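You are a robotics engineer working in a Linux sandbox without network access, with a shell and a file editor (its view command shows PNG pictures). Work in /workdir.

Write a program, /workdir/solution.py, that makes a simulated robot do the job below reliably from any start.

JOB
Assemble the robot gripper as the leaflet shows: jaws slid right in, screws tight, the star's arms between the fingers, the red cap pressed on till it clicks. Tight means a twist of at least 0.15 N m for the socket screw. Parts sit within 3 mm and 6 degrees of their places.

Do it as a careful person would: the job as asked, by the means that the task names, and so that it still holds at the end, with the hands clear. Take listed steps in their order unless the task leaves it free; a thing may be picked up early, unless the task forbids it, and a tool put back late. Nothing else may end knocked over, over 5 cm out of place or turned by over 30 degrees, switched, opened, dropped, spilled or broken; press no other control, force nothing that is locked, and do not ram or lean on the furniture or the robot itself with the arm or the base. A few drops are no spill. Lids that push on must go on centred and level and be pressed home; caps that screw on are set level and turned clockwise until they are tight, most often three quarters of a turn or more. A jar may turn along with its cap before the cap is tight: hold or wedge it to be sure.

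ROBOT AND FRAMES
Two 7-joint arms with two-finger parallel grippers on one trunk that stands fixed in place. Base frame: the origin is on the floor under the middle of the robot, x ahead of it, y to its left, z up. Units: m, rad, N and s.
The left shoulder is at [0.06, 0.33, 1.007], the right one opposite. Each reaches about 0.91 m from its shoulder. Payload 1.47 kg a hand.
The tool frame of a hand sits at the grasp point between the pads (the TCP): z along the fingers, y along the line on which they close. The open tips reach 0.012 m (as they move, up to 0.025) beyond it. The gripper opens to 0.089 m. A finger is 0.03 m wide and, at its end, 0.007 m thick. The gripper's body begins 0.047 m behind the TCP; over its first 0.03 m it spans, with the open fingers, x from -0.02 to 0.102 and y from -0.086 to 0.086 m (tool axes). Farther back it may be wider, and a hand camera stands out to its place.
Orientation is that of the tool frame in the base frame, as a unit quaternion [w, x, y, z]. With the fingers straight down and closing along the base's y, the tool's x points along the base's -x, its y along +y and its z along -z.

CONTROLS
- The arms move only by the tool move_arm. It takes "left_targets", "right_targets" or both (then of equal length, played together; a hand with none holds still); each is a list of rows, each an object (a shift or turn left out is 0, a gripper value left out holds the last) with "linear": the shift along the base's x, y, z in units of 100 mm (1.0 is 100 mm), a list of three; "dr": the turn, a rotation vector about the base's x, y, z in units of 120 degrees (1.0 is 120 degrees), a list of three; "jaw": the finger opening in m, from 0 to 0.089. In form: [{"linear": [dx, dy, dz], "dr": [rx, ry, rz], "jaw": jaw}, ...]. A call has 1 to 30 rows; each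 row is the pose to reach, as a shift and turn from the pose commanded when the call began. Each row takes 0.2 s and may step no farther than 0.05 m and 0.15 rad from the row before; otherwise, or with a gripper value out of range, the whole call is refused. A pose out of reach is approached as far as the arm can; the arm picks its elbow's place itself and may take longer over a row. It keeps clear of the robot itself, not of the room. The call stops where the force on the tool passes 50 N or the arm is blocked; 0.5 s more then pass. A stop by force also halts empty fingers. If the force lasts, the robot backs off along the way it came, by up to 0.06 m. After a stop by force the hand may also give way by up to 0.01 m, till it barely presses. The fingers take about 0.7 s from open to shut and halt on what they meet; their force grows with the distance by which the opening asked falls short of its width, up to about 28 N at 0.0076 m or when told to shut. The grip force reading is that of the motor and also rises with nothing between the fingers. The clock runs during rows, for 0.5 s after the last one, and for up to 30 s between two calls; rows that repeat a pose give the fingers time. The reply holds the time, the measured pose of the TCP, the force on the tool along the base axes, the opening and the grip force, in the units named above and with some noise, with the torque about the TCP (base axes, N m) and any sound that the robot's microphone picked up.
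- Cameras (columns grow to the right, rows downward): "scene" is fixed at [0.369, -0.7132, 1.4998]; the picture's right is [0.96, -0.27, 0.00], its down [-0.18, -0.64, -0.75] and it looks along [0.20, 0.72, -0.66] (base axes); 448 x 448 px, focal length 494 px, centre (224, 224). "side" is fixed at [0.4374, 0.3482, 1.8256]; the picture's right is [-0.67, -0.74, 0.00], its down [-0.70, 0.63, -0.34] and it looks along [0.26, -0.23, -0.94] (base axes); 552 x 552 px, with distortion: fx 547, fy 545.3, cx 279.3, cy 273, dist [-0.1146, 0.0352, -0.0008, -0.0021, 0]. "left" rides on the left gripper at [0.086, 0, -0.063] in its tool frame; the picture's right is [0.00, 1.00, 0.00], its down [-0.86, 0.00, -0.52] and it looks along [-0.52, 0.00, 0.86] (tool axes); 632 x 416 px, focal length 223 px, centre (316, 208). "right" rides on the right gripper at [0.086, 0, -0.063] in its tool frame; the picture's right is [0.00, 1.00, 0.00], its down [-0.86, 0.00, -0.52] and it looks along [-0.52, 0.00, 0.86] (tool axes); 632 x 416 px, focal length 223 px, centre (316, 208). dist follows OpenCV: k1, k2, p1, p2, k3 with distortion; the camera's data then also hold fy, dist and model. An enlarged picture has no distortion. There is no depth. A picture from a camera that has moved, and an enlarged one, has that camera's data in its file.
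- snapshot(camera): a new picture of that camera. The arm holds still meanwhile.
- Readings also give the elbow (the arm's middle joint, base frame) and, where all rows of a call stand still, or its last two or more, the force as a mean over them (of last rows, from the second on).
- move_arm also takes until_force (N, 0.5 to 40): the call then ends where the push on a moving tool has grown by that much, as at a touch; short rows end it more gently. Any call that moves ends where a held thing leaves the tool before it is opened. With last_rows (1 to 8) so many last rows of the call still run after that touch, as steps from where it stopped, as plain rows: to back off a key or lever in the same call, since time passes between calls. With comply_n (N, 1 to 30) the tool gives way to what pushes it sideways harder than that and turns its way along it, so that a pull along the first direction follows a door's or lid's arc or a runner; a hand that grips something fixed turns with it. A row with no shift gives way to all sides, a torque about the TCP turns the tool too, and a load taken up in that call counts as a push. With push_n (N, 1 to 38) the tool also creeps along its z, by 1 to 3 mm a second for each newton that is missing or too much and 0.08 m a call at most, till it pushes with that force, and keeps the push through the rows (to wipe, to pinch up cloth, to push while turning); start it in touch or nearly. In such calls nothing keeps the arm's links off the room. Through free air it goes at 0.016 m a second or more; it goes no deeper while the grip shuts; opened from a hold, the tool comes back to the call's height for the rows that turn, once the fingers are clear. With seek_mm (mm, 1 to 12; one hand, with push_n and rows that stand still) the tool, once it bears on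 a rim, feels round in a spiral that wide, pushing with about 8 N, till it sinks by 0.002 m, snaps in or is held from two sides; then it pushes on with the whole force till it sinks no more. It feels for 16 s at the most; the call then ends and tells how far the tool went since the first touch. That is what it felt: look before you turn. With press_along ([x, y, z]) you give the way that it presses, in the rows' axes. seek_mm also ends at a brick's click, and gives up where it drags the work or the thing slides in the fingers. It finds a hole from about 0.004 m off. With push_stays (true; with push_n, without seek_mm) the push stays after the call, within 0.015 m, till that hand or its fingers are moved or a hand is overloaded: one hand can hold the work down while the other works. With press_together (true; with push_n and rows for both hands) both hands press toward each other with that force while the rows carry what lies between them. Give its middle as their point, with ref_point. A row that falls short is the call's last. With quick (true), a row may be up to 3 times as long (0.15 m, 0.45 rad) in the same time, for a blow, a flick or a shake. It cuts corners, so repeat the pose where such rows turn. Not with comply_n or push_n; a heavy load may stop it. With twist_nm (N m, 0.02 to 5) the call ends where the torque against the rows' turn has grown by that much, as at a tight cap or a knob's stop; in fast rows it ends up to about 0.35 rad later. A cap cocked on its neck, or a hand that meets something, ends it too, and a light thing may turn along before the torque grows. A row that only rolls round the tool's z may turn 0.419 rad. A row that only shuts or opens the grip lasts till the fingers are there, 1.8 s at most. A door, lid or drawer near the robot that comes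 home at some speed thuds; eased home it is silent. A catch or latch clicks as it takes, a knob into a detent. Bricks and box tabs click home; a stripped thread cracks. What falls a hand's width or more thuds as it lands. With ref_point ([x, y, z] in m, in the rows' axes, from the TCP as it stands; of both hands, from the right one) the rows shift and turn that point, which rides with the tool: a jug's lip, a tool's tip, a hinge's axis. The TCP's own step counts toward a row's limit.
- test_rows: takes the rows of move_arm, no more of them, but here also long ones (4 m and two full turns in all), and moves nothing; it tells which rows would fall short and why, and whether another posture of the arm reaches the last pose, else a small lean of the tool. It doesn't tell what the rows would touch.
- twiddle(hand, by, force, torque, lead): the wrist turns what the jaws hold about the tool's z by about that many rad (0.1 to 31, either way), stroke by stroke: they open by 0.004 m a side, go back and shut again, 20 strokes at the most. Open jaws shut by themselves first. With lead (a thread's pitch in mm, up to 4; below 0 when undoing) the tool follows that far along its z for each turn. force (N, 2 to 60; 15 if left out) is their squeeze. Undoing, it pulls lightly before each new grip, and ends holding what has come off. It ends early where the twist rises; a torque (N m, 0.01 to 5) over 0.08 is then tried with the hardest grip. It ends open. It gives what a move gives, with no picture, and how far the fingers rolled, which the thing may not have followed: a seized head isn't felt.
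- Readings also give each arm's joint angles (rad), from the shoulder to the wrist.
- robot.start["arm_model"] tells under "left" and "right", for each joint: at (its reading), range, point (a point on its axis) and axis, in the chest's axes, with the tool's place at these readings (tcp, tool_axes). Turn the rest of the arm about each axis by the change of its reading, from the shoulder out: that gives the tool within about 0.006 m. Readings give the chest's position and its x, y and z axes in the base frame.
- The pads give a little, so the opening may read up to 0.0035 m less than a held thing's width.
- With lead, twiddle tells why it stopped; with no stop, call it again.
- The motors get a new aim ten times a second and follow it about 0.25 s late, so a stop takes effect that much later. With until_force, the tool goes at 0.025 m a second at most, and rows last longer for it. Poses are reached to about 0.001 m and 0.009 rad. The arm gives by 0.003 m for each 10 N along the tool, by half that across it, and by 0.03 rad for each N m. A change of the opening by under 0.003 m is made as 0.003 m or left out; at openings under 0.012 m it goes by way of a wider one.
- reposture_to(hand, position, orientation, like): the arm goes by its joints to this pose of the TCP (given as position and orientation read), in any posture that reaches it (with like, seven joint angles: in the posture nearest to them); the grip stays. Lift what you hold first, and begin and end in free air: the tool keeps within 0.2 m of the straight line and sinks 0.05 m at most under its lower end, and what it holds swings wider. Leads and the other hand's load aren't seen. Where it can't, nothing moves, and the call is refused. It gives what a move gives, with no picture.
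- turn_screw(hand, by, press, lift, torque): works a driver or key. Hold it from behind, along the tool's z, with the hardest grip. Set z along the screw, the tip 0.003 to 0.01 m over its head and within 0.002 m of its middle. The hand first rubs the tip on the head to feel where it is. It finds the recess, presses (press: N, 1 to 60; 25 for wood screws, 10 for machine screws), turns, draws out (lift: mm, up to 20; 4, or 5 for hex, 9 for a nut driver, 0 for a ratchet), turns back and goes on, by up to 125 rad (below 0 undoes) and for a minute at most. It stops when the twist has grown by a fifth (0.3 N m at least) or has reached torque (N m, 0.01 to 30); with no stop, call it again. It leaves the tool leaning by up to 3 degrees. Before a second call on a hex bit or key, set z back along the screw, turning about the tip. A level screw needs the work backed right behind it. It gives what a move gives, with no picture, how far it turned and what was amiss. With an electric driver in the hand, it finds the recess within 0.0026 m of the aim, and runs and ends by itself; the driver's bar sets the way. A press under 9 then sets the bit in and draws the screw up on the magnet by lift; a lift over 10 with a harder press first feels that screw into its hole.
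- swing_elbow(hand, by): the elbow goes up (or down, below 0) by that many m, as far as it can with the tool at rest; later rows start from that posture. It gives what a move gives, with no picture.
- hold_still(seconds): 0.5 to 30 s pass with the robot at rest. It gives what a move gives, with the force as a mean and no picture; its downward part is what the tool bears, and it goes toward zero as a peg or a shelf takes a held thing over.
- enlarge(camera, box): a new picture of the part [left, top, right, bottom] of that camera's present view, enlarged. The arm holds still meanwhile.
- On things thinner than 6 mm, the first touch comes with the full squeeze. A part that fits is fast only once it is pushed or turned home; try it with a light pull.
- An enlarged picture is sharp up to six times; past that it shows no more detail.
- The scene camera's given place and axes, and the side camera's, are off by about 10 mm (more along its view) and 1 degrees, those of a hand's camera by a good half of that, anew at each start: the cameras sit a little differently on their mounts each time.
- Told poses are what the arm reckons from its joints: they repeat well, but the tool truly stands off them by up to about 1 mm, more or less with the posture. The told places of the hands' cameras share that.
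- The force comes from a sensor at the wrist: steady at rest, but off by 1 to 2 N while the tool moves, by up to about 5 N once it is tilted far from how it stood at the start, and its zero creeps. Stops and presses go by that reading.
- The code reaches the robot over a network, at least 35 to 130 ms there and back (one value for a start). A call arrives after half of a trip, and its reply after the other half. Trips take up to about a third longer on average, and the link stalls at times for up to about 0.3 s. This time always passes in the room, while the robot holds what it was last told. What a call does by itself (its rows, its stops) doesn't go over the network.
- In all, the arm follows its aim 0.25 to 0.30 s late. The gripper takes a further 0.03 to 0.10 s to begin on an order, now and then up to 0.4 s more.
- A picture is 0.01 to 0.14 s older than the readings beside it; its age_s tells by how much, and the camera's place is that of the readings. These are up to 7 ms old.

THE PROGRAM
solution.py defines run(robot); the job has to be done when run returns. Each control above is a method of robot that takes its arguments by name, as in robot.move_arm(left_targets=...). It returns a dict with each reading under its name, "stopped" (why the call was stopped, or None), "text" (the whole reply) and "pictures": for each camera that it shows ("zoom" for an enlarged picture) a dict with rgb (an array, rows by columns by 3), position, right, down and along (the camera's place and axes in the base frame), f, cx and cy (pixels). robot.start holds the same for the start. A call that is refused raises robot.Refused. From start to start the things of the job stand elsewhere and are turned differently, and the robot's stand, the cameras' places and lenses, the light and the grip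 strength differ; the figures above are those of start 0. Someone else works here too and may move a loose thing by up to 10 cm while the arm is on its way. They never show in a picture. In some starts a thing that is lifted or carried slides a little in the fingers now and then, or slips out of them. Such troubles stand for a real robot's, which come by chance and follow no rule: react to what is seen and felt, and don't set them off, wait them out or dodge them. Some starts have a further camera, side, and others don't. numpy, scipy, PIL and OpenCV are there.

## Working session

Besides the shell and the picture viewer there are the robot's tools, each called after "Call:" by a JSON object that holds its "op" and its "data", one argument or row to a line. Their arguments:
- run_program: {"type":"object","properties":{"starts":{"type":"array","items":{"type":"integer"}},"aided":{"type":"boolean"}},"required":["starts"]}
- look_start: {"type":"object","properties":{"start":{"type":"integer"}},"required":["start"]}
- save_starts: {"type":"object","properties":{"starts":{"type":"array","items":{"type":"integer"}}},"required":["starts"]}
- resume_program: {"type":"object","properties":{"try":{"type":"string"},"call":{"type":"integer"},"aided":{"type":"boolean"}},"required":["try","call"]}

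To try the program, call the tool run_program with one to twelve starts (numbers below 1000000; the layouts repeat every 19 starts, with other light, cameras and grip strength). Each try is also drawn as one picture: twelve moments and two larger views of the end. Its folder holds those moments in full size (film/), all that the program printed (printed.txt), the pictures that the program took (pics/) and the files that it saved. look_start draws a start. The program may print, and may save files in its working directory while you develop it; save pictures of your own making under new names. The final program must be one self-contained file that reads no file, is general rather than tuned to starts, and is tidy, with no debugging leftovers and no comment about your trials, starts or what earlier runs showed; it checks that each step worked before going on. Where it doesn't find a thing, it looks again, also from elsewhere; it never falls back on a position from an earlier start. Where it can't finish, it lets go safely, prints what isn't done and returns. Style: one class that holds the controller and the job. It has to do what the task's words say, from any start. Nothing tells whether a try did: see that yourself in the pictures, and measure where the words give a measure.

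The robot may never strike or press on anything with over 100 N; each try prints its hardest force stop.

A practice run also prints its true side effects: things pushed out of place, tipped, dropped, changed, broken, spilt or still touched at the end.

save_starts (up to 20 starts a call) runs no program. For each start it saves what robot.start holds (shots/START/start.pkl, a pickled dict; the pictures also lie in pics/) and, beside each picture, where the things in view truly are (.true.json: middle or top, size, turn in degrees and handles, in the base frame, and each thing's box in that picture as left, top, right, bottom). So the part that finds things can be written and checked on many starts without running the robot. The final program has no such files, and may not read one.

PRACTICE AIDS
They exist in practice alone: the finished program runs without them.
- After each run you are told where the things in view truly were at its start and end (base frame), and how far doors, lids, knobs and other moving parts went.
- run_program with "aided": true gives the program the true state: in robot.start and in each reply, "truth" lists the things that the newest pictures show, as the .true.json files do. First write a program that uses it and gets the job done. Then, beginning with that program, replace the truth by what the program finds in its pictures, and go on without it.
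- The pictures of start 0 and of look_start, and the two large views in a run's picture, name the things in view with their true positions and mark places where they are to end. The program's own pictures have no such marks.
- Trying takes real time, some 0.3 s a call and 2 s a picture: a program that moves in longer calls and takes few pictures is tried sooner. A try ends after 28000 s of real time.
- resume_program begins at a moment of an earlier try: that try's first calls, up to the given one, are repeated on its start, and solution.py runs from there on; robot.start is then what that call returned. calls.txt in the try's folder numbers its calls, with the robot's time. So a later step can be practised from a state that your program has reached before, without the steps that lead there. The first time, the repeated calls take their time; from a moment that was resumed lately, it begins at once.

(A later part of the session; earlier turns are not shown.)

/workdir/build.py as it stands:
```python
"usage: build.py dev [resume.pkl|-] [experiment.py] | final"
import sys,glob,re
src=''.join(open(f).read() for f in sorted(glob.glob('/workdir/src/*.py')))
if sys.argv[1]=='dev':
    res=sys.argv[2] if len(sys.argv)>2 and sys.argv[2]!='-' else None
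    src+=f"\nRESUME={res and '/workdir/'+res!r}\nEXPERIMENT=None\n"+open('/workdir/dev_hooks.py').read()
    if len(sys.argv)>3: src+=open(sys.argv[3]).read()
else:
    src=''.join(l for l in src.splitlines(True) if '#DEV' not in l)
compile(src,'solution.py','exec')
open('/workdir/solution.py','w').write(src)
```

View /workdir/v/a.png

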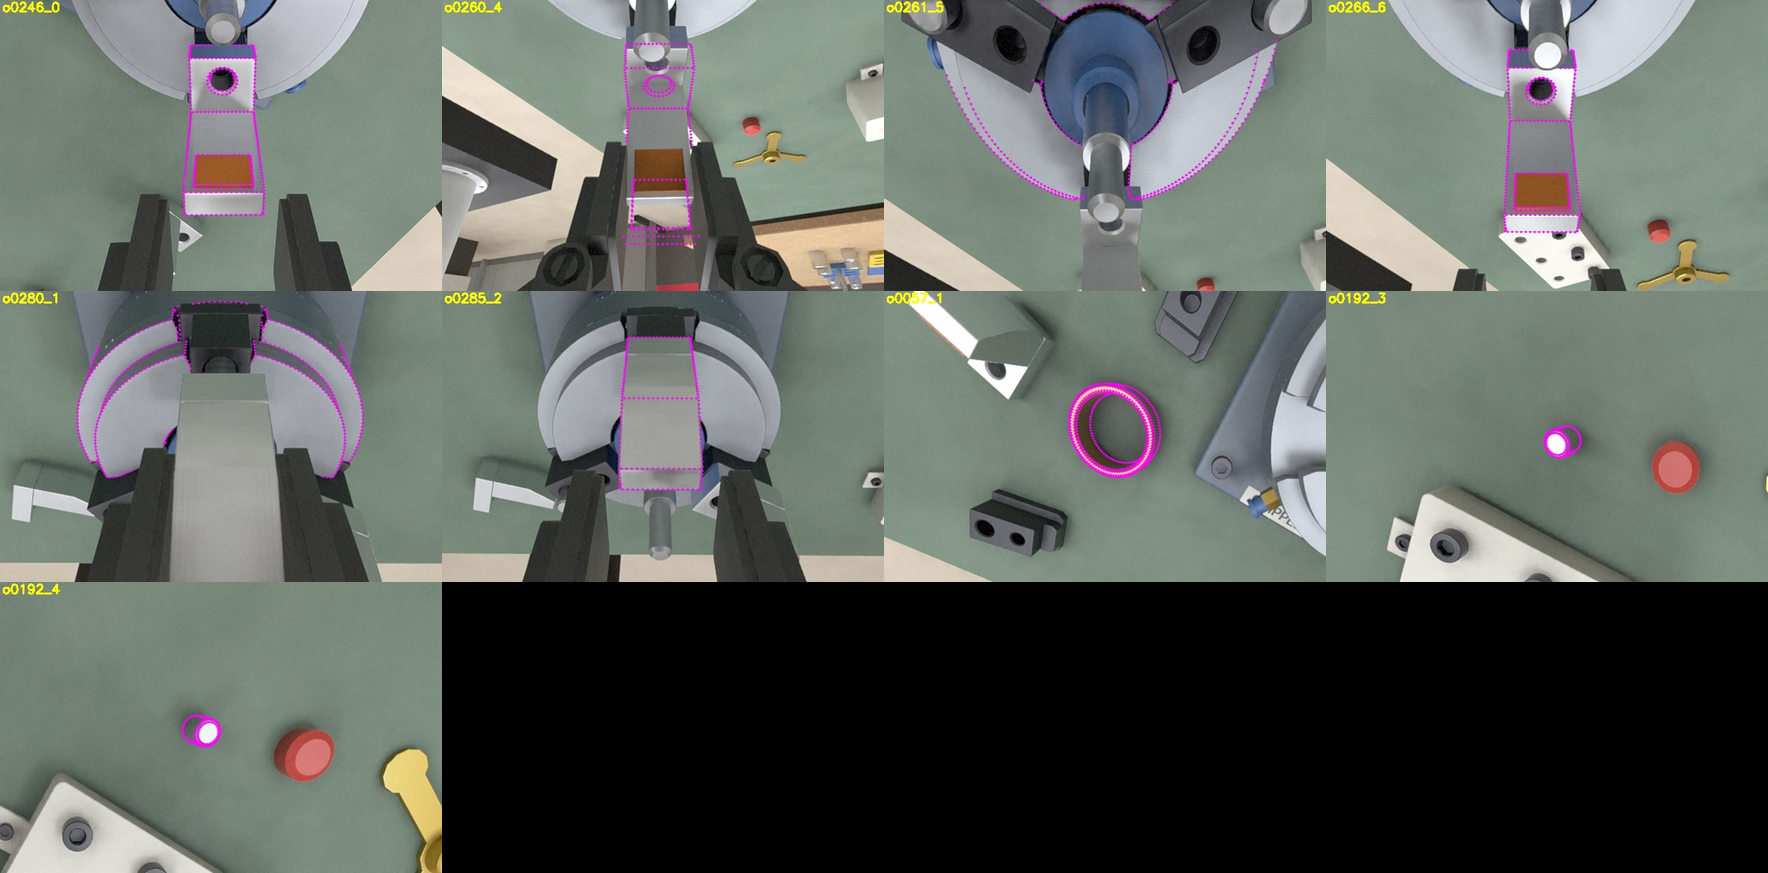

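```bash
cd /workdir && ls && wc -l src/*.py dev_hooks.py build.py && cat src/a_geom.py src/b_models.py
```

```text
base.py
build.py
cal0.pkl
dev_collect.py
dev_hooks.py
fit0.pkl
pics
runs
shots
solution.py
src
start0
t1.py
t2.py
t3.py
t4.py
t5.py
t6.py
tools
truth0.pkl
v
  303 src/a_geom.py
  194 src/b_models.py
  160 src/c_fit.py
  307 src/d_find.py
  223 src/e_motion.py
  168 src/f_survey.py
  130 src/g_handle.py
   32 src/h_job.py
   54 dev_hooks.py
   11 build.py
 1582 total
"""Assembles the three-jaw robot gripper that the leaflet shows.

Every thing on the bench has a solid model. The models' edges are fitted to the
hand cameras' pictures to calibrate the cameras, to find the parts, to measure how
a part sits in the fingers and to check it in its place. The same models keep the
hands clear when grasps are planned.
"""
import functools
import itertools
from types import SimpleNamespace as Record

import cv2
import numpy as np
from scipy import ndimage, stats
from scipy.spatial import ConvexHull
from scipy.spatial.transform import Rotation

MM = 1e-3
DEG = np.pi / 180
UP = np.array([0.0, 0.0, 1.0])
HANDS = ("left", "right")


# ---------------------------------------------------------------- poses (4 x 4)

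def pose(shift=(0, 0, 0), turn=(0, 0, 0)):
    result = np.eye(4)
    result[:3, :3] = cv2.Rodrigues(np.array(turn, float))[0]
    result[:3, 3] = shift
    return result


def mm(x=0.0, y=0.0, z=0.0, rx=0.0, ry=0.0, rz=0.0):
    """A pose from millimetres and degrees."""
    return pose(np.array([x, y, z]) * MM, np.array([rx, ry, rz]) * DEG)


def inv(frame):
    result = np.eye(4)
    result[:3, :3] = frame[:3, :3].T
    result[:3, 3] = -frame[:3, :3].T @ frame[:3, 3]
    return result


def carry(frame, points):
    return points @ frame[:3, :3].T + frame[:3, 3]


def turn_between(start, goal):
    return Rotation.from_matrix(goal[:3, :3] @ start[:3, :3].T).as_rotvec()


def nudged(frame, shift=(0, 0, 0), turn=(0, 0, 0), pivot=None):
    """The pose shifted, and turned about a pivot (its own origin if none), in base axes."""
    pivot = frame[:3, 3] if pivot is None else pivot
    return pose(pivot + shift, turn) @ pose(-pivot) @ frame


def raised(frame, height):
    return pose(UP * height) @ frame


def norm(vectors):
    return np.linalg.norm(vectors, axis=-1)


def heading(vector):
    return np.arctan2(vector[1], vector[0])


def wrap(angle, period=2 * np.pi):
    return (angle + period / 2) % period - period / 2


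def swing(start, goal):
    """The shortest turn that takes one unit vector to another."""
    axis = np.cross(start, goal)
    if norm(axis) < 1e-9:
        return np.zeros(3) if start @ goal > 0 else np.pi * np.roll(start, 1)
    return axis / norm(axis) * np.arctan2(norm(axis), start @ goal)


# ---------------------------------------------------------------- solid models

def solid(outline, span=None, at=None, holes=(), drawn=True):
    """An outline in mm, extruded over a span of z or, with no span, revolved as (r, z)."""
    outline = np.array(outline, float) * MM
    low, high = outline.min(0), outline.max(0)
    if span is None:
        hull = np.array([(x, y, z) for radius, z in outline for x, y in arc(radius, 0, 360, count=25)])
    else:
        hull = np.array([(x, y, z * MM) for x, y in outline for z in span])
    cell = max(0.08 * MM, (high - low).max() / 600)
    corner = low - 5 * MM
    inside = np.zeros(((high + 5 * MM - corner) / cell).astype(int)[::-1], np.uint8)
    for side in (1, -1) if span is None else (1,):
        cv2.fillPoly(inside, [np.round((outline * (side, 1) - corner) / cell).astype(np.int32)], 1)
    field = (cv2.distanceTransform(1 - inside, cv2.DIST_L2, 5)
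             - cv2.distanceTransform(inside, cv2.DIST_L2, 5)) * cell
    at = np.eye(4) if at is None else at
    low, high = carry(at, hull).min(0), carry(at, hull).max(0)
    return Record(outline=outline, round=span is None, hull=hull, bounds=np.array([hull.min(0), hull.max(0)]),
                  at=at, back=inv(at), middle=(low + high) / 2, half=(high - low) / 2, holes=holes,
                  field=field, corner=corner, cell=cell, drawn=drawn)


def box(x, y, z, **more):
    return solid([(x[0], y[0]), (x[1], y[0]), (x[1], y[1]), (x[0], y[1])], z, **more)


def rod(radius, low, high, **more):
    return solid([(0, low), (radius, low), (radius, high), (0, high)], **more)


def bore(radius, low, top, chamfer, **more):
    wide = radius + chamfer
    return solid([(0, low), (radius, low), (radius, top - chamfer), (wide, top), (wide, top + 3), (0, top + 3)],
                 **more)


def arc(radius, start, end, centre=(0, 0), count=16):
    return [(centre[0] + radius * np.cos(a), centre[1] + radius * np.sin(a))
            for a in np.linspace(start, end, count) * DEG]


def solid_distance(piece, points):
    """Signed distance from points in the model's frame to one solid."""
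    local = carry(piece.back, points)
    across = np.hypot(local[..., 0], local[..., 1]) if piece.round else local[..., 0]
    u = (across - piece.corner[0]) / piece.cell
    v = (local[..., 2 if piece.round else 1] - piece.corner[1]) / piece.cell
    column, row = np.clip(u, 0, piece.field.shape[1] - 1), np.clip(v, 0, piece.field.shape[0] - 1)
    result = piece.field[(row + 0.5).astype(int), (column + 0.5).astype(int)]
    result = result + np.hypot(u - column, v - row) * piece.cell
    if not piece.round:
        beyond = np.maximum(piece.bounds[0, 2] - local[..., 2], local[..., 2] - piece.bounds[1, 2])
        result = np.where((result > 0) & (beyond > 0), np.hypot(result, beyond), np.maximum(result, beyond))
    for hole in piece.holes:
        result = np.maximum(result, -solid_distance(hole, points))
    return result


def distance(solids, points):
    return np.min([solid_distance(piece, points) for piece in solids], axis=0)


def grid(*ranges):
    return np.stack(np.meshgrid(*ranges, indexing="ij"), -1).reshape(-1, len(ranges))


def along_line(start, end, spacing):
    count = max(1, int(round(norm(end - start) / spacing)))
    return start + np.outer((np.arange(count) + 0.5) / count, end - start)


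def solid_edges(piece, spacing):
    """The edges of one solid, each as (points, tangents) in the solid's own frame."""
    if piece.round:
        for radius, z in piece.outline[piece.outline[:, 0] > 0]:
            a = np.linspace(0, 2 * np.pi, max(16, int(2 * np.pi * radius / spacing)), endpoint=False)
            yield np.c_[radius * np.cos(a), radius * np.sin(a), z + 0 * a], np.c_[-np.sin(a), np.cos(a), 0 * a]
        return
    low, high = piece.bounds[:, 2]
    for a, b in zip(piece.outline, np.roll(piece.outline, -1, 0)):
        for start, end in np.array([[(*a, low), (*b, low)], [(*a, high), (*b, high)], [(*a, low), (*a, high)]]):
            points = along_line(start, end, spacing)
            yield points, np.tile((end - start) / norm(end - start), (len(points), 1))


def is_crease(solids, points, tangents):
    """Tells real edges from seams and buried edges by the share of matter around them."""
    first = np.cross(tangents, (0.31, 0.53, 0.79))
    first /= norm(first)[:, None]
    a = np.linspace(0, 2 * np.pi, 48, endpoint=False)[:, None, None]
    ring = points + 0.8 * MM * (first * np.cos(a) + np.cross(tangents, first) * np.sin(a))
    share = (distance(solids, ring) < 0).mean(0)
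    return ((share > 0.1) & (share < 0.46)) | ((share > 0.66) & (share < 0.92))


def skin_of(solids, spacing):
    """Points all over the surface."""
    clouds = []
    for piece in solids:
        rim = np.concatenate([piece.outline] + [along_line(a, b, spacing) for a, b in
                                                zip(piece.outline, np.roll(piece.outline, -1, 0))
                                                if norm(b - a) > spacing])
        if piece.round:
            cloud = [(x, y, z) for radius, z in rim for x, y in arc(radius, 0, 360, count=int(7 * radius / spacing) + 1)]
        else:
            x, y, z = (np.linspace(a, b, int((b - a) / spacing) + 2) for a, b in piece.bounds.T)
            cloud = np.r_[[(*point, height) for point in rim for height in z], grid(x, y, z[[0, -1]])]
        clouds.append(carry(piece.at, np.array(cloud)))
    points = np.concatenate(clouds)
    return points[abs(distance(solids, points)) < 0.7 * MM]


def model(solids, colour=None, spacing=1.0, folds=1, flips=False):
    """A rigid thing: its solids, points on its edges and its surface, and its round flanks. It looks the
    same `folds` times in a turn about z (0 if it is round) and, if it `flips`, also upside down."""
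    spacing *= MM
    points, tangents, flanks = [], [], []
    for piece in [each for piece in solids if piece.drawn for each in (piece, *piece.holes)]:
        for edge, tangent in solid_edges(piece, spacing):
            points.append(carry(piece.at, edge))
            tangents.append(tangent @ piece.at[:3, :3].T)
        if piece.round:
            flanks += [(piece, along_line(a, b, spacing), (b[0] - a[0]) / (b[1] - a[1]))
                       for a, b in zip(piece.outline, np.roll(piece.outline, -1, 0))
                       if abs(b[1] - a[1]) > 1.6 * MM and a[0] + b[0] > 0]
    points, tangents = np.concatenate(points), np.concatenate(tangents)
    real = is_crease(solids, points, tangents)
    skin = skin_of(solids, 2.2 * spacing)
    hull = np.concatenate([carry(piece.at, piece.hull) for piece in solids])
    low, high = hull.min(0), hull.max(0)
    middle = (low + high) / 2 * (1 if folds == 1 else UP)
    shape = Record(solids=solids, colour=colour, points=points[real], tangents=tangents[real], flanks=flanks,
                   skin=skin, hull=hull, middle=middle, radius=norm(hull - middle).max(), low=low, high=high,
                   folds=folds, flips=flips, sketches={})
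    shape.rests = rests_of(shape) if colour else []
    return shape


def rests_of(shape):
    """The ways in which a model can rest on a plane, upright first, each with marks on its upper side."""
    inner = grid(*(np.linspace(a, b, 21) for a, b in zip(shape.low, shape.high)))
    centre = inner[distance(shape.solids, inner) < 0].mean(0)

    def stays(down, angle):
        tipped = carry(pose(turn=swing(UP, down)), np.c_[arc(np.sin(angle), 0, 360), np.full(16, np.cos(angle))])
        heights = ((shape.hull - centre) @ np.r_[[down], tipped].T).max(0)
        return heights[0] < heights.min() + 0.06 * MM

    downs = [-UP]
    for down in ConvexHull(shape.hull).equations[:, :3]:
        bearing = wrap(heading(down) + 0.1, 2 * np.pi / shape.folds) - 0.1 if shape.folds else 0
        down = np.array([norm(down[:2]) * np.cos(bearing), norm(down[:2]) * np.sin(bearing), down[2]])
        if all(down @ other < 0.99 for other in downs) and not (shape.flips and down[2] > 0.1) and stays(down, 0.1):
            downs.append(down)
    rests = []
    for down in downs:
        place = pose(turn=swing(down, -UP)) @ pose(-shape.middle)
        place = raised(place, -carry(place, shape.hull)[:, 2].min())
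        marks = shape.skin[(distance(shape.solids, shape.skin + down * MM) < -0.6 * MM)
                           & ~hidden_by(shape, shape.skin, shape.middle - down, -0.25 * MM)]
        folds = shape.folds if abs(down[2]) > 0.99 else 1 + shape.flips
        width = norm(carry(place, shape.hull)[:, :2]).max()
        rests.append(Record(place=place, marks=marks[np.linspace(0, len(marks) - 1, 12).astype(int)],
                            steady=stays(down, 0.5), period=2 * np.pi / max(folds, 1),
                            yaws=int(max(width / (0.9 * MM), 24) / folds) if folds else 1))
    return rests


def clearance(things, points, limit=0.02):
    """The distance from each point to the nearest of the (model, pose) things, up to a limit."""
    result = np.full(len(points), limit)
    columns = np.ascontiguousarray(points.T)
    for shape, place in things:
        middle, reach = carry(place, shape.middle), shape.radius + limit
        near = np.flatnonzero(abs(columns[1] - middle[1]) < reach)
        near = near[abs(columns[0, near] - middle[0]) < reach]
        local = carry(inv(place), points[near])
        for piece in shape.solids if len(near) else ():
            close = np.arange(len(near))
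            for axis in (2, 1, 0):
                close = close[abs(local[close, axis] - piece.middle[axis]) < piece.half[axis] + limit]
            if len(close):
                result[near[close]] = np.minimum(result[near[close]], solid_distance(piece, local[close]))
    return result


def edges_from(shape, eye):
    """Points and tangents of the creases and of the round flanks' outlines, for an eye in the model's frame."""
    points, tangents = [], []
    for piece, rings, slope in shape.flanks:
        local = carry(piece.back, eye)
        cosine = (rings[0, 0] + slope * (local[2] - rings[0, 1])) / max(np.hypot(*local[:2]), 1e-6)
        for side in (1, -1) if abs(cosine) < 1 else ():
            a = heading(local) + side * np.arccos(cosine)
            points.append(carry(piece.at, np.c_[rings[:, 0] * np.cos(a), rings[:, 0] * np.sin(a), rings[:, 1]]))
            tangent = np.array([slope * np.cos(a), slope * np.sin(a), 1]) / np.hypot(slope, 1)
            tangents.append(np.tile(piece.at[:3, :3] @ tangent, (len(rings), 1)))
    if not points:
        return shape.points, shape.tangents
    points, tangents = np.concatenate(points), np.concatenate(tangents)
    real = abs(distance(shape.solids, points)) < 0.4 * MM
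    return np.r_[shape.points, points[real]], np.r_[shape.tangents, tangents[real]]


def hidden_by(shape, points, eye, margin):
    """Which points lie behind the model, grown by a margin; all in the model's frame."""
    hidden = np.zeros(len(points), bool)
    for piece in shape.solids:
        start = carry(piece.back, points)
        ray = carry(piece.back, eye) - start + 1e-12
        ends = (piece.bounds[:, None] + np.array([-margin, margin])[:, None, None] - start) / ray
        enter, leave = np.maximum(ends.min(0).max(1), 0), np.minimum(ends.max(0).min(1), 1)
        rays = np.flatnonzero((leave > enter) & ~hidden)
        if len(rays):
            steps = int(((leave - enter) * norm(ray))[rays].max() / (1.5 * MM)) + 4
            share = enter[rays, None] + np.outer((leave - enter)[rays], np.linspace(0, 1, min(steps, 60)) ** 1.5)
            samples = points[rays, None] + share[..., None] * (eye - points[rays])[:, None]
            hidden[rays] = (solid_distance(piece, samples) < margin).any(1)
    return hidden


# ---------------------------------------------------------------- the things of the job (mm)

THIRDS = (0, 120, 240)
SIDE_ON = mm(rx=90)


def sector(half_slot, outer, flare_at, flare):
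    """The land between two of the body's slots; its slot walls flare towards the rim."""
    rim, hub = np.arcsin((half_slot + flare) / outer) / DEG, np.arcsin(half_slot / 24.35) / DEG
    mirrored = carry(mm(rz=120), np.array([flare_at, -half_slot, 0]))[:2]
    return [(flare_at, half_slot), *arc(outer, rim, 120 - rim), mirrored, *arc(24.35, 120 - hub, hub, count=9)]


def rounded(half_x, half_y, radius):
    return [point for k, (x, y) in enumerate(((1, 1), (-1, 1), (-1, -1), (1, -1)))
            for point in arc(radius, 90 * k, 90 * k + 90, (x * (half_x - radius), y * (half_y - radius)), 3)]


def nosed(half_width, chamfer_x, chamfer_y):
    side = [(-23.45, half_width - chamfer_y), (-23.45 + chamfer_x, half_width), (23.45, half_width)]
    return side + [(x, -y) for x, y in side[::-1]]


def tongue(half_width, back, front, radius):
    side = [(half_width, back), *arc(radius, 0, 90, (half_width - radius, front - radius), 4)]
    return side + [(-x, z) for x, z in side[::-1]]


def build_models():
    """Each model stands on its origin with z up, as it does in the finished gripper; x points outward."""
    star_arm = [(7, -5.9), *arc(9.3, -141, 141, (50, 0), 11), (7, 5.9)]
    return {
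        "body": model([
            box((-74, 74), (-74, 74), (0, 12), drawn=False),
            rod(50, 12, 29, drawn=False),
            rod(62.4, 28, 42, drawn=False),
            solid([(24.3, 41), (62.4, 41), (62.4, 66), (24.3, 66)]),
            *[solid(sector(15.67, 62.4, 55.5, 1.7), (66, 74.9), at=mm(rz=a)) for a in THIRDS],
            *[solid(sector(10.7, 52.75, 46.2, 1.85), (74.9, 84.8), at=mm(rz=a)) for a in THIRDS],
            *[rod(6.4, 12, 18, at=mm(x, y)) for x in (-61, 61) for y in (-61, 61)],
            *[rod(6, 62, 80, at=mm(z=47, rz=a) @ mm(ry=90), drawn=False) for a in (150, 210)],
        ], spacing=2.0),
        "sleeve": model([solid([(19.5, 0), (23.6, 0), (23.6, 23), (22.6, 24), (20.5, 24), (19.5, 23)])],
                        "yellow", 1.5, folds=0, flips=True),
        "piston": model([solid([(0, 0), (18.85, 0), (18.85, 22), (17.9, 23), (15, 23), (15, 43), (14, 44), (6.95, 44),
                                (6.95, 87), (6, 88), (4.5, 88), (4.5, 109.5), (3, 111), (0, 111)])],
                        "bright", 1.5, folds=0),
        "jaw": model([
            solid(nosed(14.9, 3.9, 2.9), (0, 7.9)),
            solid(nosed(9.9, 2.9, 1.9), (7.9, 18)),
            box((-14.4, 23.45), (-9.9, 9.9), (10, 30.9), holes=[bore(5.3, 19, 30.9, 0.8, at=mm(14.5)),
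                                                                bore(4.2, 19, 30.9, 0.8, at=mm(-5))]),
        ], "black", 1.5),
        "cover": model([solid([(7.9, 0), (22.5, 0), (22.5, 2.3), (12, 2.3), (12, 13.8), (11, 14.8), (7.9, 14.8)])],
                       "blue", 1.5, folds=0),
        "dowel": model([solid([(0, 0), (4, 0), (5, 1), (5, 21), (4, 22), (0, 22)])], "bright", 0.8,
                       folds=0, flips=True),
        "finger": model([
            box((-19.6, 20), (-11.9, 11.9), (0, 12.9), holes=[bore(4.5, -3, 12.9, 1, at=mm(-10.5))]),
            solid([(2.3, 12.9), (20, 12.9), (20, 40), (11, 61.7), (2.3, 61.7)], (-11.9, 11.9), at=SIDE_ON),
            box((0.9, 2.3), (-8.8, 8.8), (44.3, 59.7)),
        ], "bright", 1.5),
        "screw": model([solid([(0, 0), (3.3, 0), (4, 0.7), (4, 20), (6.5, 20), (6.5, 27.8), (3.6, 27.8), (3.6, 23),
                               (0, 23)])], "black", 0.8, folds=0),
        "star": model([
            solid([(4.95, 0), (10.1, 0), (10.1, 13.9), (4.95, 13.9)]),
            *[solid(star_arm, (0, 3.6), at=mm(rz=a)) for a in THIRDS],
        ], "yellow", 1.5, folds=3),
        "cap": model([solid([(0, 10), (4.7, 10), (4.7, 0), (10, 0), (10, 12.8), (7, 15.8), (0, 15.8)])], "red",
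                     folds=0),
        "key": model([
            rod(3.3, 0, 83),
            solid([(0, 82.5), (4.9, 82.5), (8.5, 99), (0, 99)]),
            solid(rounded(37.3, 9.4, 3), (99, 117)),
        ], "yellow", 2.0, folds=2),
        "holder": model([solid(rounded(21.9, 21.9, 3), (0, 49.3), holes=[bore(3.8, 10, 49.3, 1)]),
                         box((-8.9, 8.9), (-38, 38), (0, 3))], "bright", 2.0, folds=2),
        "rack": model([solid(rounded(34.9, 57.4, 4), (0, 21.6),
                             holes=[bore(radius, low, 21.6, 1, at=mm(x, y)) for y in (-40, 0, 40)
                                    for x, radius, low in ((-20, 5.5, 14), (20, 4.5, 4))]),
                       box((-8.9, 8.9), (-73.4, 73.4), (0, 3))], "bright", 2.0),
        "fingertip": model([
            solid(tongue(14.6, -38.6, -1.4, 2.9), (-2.1, 0), at=SIDE_ON),
            solid(tongue(15.7, -39.8, 0, 3.7), (-7, -2.1), at=SIDE_ON),
            solid(tongue(7.9, -50, -7.1, 7.2), (-13.8, -7), at=SIDE_ON),
            rod(6, -13.2, 13.2, at=mm(0, 10.7, -45.9, ry=90)),
            solid([(1, -43), (17, -43), (38, -60), (38, -80), (-14, -80), (-14, -62)], (-12.5, 12.5),
                  at=mm(rz=90) @ SIDE_ON, drawn=False),
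        ], spacing=1.1),
    }


# Opposite faces to grip by: their turn about z from facing along y, the width between them, the
# middle of that width, and the faces' extent across and along z.
GRIP_FACES = {
    "sleeve": [(0, 47.2, 0, (0, 0), (1, 23.5))],
    "piston": [(0, 13.9, 0, (0, 0), (45, 87)), (0, 37.7, 0, (0, 0), (1, 22))],
    "jaw": [(0, 19.8, 0, (-13, 22), (9, 30.5)), (90, 37.9, 4.5, (-9, 9), (19, 30.5)), (90, 46.9, 0, (-8, 8), (0, 17))],
    "cover": [(0, 24, 0, (0, 0), (3, 14))],
    "dowel": [(0, 10, 0, (0, 0), (1, 21))],
    "finger": [(0, 23.8, 0, (3, 14), (2, 60)), (90, 39.6, 0.2, (-11, 11), (0, 12.5))],
    "screw": [(0, 13, 0, (0, 0), (20, 27.5))],
    "star": [(0, 20.2, 0, (0, 0), (4, 13.5))],
    "cap": [(0, 20, 0, (0, 0), (0, 12.8))],
    "key": [(0, 18.8, 0, (-12, 12), (101, 115))],
}


# ---------------------------------------------------------------- the robot's hand

CAMERA_MOUNT = mm(86, 0, -63) @ mm(ry=-31.11) @ mm(rz=90)
FINGERS_DOWN = mm(ry=180)


def tip_reach(opening):
    """How far the fingertips stand beyond the TCP: their links swing on an arc."""
    return np.sqrt(0.055 ** 2 - (opening / 2 - 0.009) ** 2) - 0.0299


def fingertip_poses(opening):
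    return [mm(rz=side) @ pose((0, opening / 2, tip_reach(opening))) for side in (0, 180)]


@functools.lru_cache(maxsize=None)
def hand_points(opening_mm):
    """Points over the hand and wrist in the tool frame, and the extra room that each of them needs."""
    opening = opening_mm * MM
    half, tip, heel = opening_mm / 2, tip_reach(opening) / MM, 62 + 0.27 * opening_mm
    pad = skin_of([solid(tongue(15.7, -40, 0, 3.7), (-7, 0), at=SIDE_ON),
                   solid(tongue(7.9, -40, -7.1, 7.2), (-13.8, -6), at=SIDE_ON)], 3 * MM)
    links = [(half + 1, tip - 40), (half + 17, tip - 40), (half + 40, tip - 52), (heel, tip - 60), (heel, -75), (5, -75),
             (5, -47)]
    bulk = skin_of([*[solid(links, (-15, 15), at=mm(rz=a) @ SIDE_ON) for a in (-90, 90)],
                    solid([(-22, -47), (22, -47), (40, -75), (70, -75), (70, -52), (112, -52), (112, -130),
                           (-57, -130), (-57, -78), (-40, -75)], (-52, 52), at=SIDE_ON),
                    rod(48, -330, -110)], 8 * MM)
    pads = np.concatenate([carry(place, pad) for place in fingertip_poses(opening)])
    return np.r_[pads, bulk], np.repeat((0, 3 * MM), (len(pads), len(bulk)))


def tool_pose(position, yaw, lean=(0, 0, 0)):
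    return pose(position, lean) @ pose(turn=UP * yaw) @ FINGERS_DOWN


def lean_and_yaw(tool):
    lean = swing(-UP, tool[:3, 2])
    return lean, heading((pose(turn=-lean) @ tool @ FINGERS_DOWN)[:3, 0])


def grasps_of(shape, faces):
    """Ways to hold a model: the tool's pose in the model's frame, the width, and how poor the hold is."""
    grasps = []
    pitches = [*range(-165, 181, 15), -22, -8, 8, 22]
    for (turn, width, middle, across, heights), pitch in itertools.product(faces, pitches):
        if shape.folds == 0 and pitch < 0:
            continue
        frame = mm(x=middle, rz=turn)
        tool = frame @ FINGERS_DOWN @ mm(ry=pitch)
        face = carry(inv(tool) @ frame, grid(np.linspace(*across, 9), [0], np.linspace(*heights, 61)) * MM) / MM
        pads = hand_points(round(width + 2))[0][::3]
        pads = pads[pads[:, 2] > -0.06]
        for depth, offset in itertools.product((5, 6.5, 8, 10, 13, 18, 28), (0, -3.5, 3.5, -7, 7, -10, 10)):
            tip = face[:, 2].min() + depth
            covered = face[face[:, 2] < tip - 1]
            centre = covered[:, 0].mean() + offset
            contact = covered[abs(covered[:, 0] - centre) < 13.5]
            length = norm(np.ptp(contact, axis=0))
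            held = tool @ pose((centre * MM, 0, tip * MM - tip_reach(width * MM)))
            if length < 3.5 or tip > face[:, 2].max() + 5 or any(
                    clearance([(shape, inv(held @ mm(z=-back)))], pads, MM).min() < 0.4 * MM for back in (0, 12)):
                continue
            cost = (5 / length) ** 2 + 3 / length + 0.4 * (offset / 10) ** 2
            grasps += [Record(tool=held @ mm(rz=side), width=width * MM, depth=depth * MM, cost=cost)
                       for side in (0, 180)]
    return grasps


def alike(shape, place, count=24):
    """The poses in which a model looks just as in this one."""
    folds = shape.folds or count
    flips = [np.eye(4), nudged(np.eye(4), turn=(0, np.pi, 0), pivot=shape.middle)][:1 + shape.flips]
    return [place @ mm(rz=360 * k / folds) @ flip for flip in flips for k in range(folds)]


@functools.lru_cache(maxsize=None)
def hand_corners(opening_mm):
    """The few points of the hand that are the first to meet something."""
    opening = opening_mm * MM
    pad = np.r_[grid([-15.7, 15.7], [0.5, 7], [-3.5, -20]), grid([-12, -4, 4, 12], [0.5, 7], [0]),
                grid([-5, 5], [13.8], [-9]), grid([-15, 15], [17], [-42]), grid([0], [40], [-52])] * MM
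    return np.concatenate([carry(place, pad) for place in fingertip_poses(opening)]
                          + [grid([-22, 22, 112], [-40, 0, 40], [-50]) * MM, grid([-50], [0], [-85, -150]) * MM])
```

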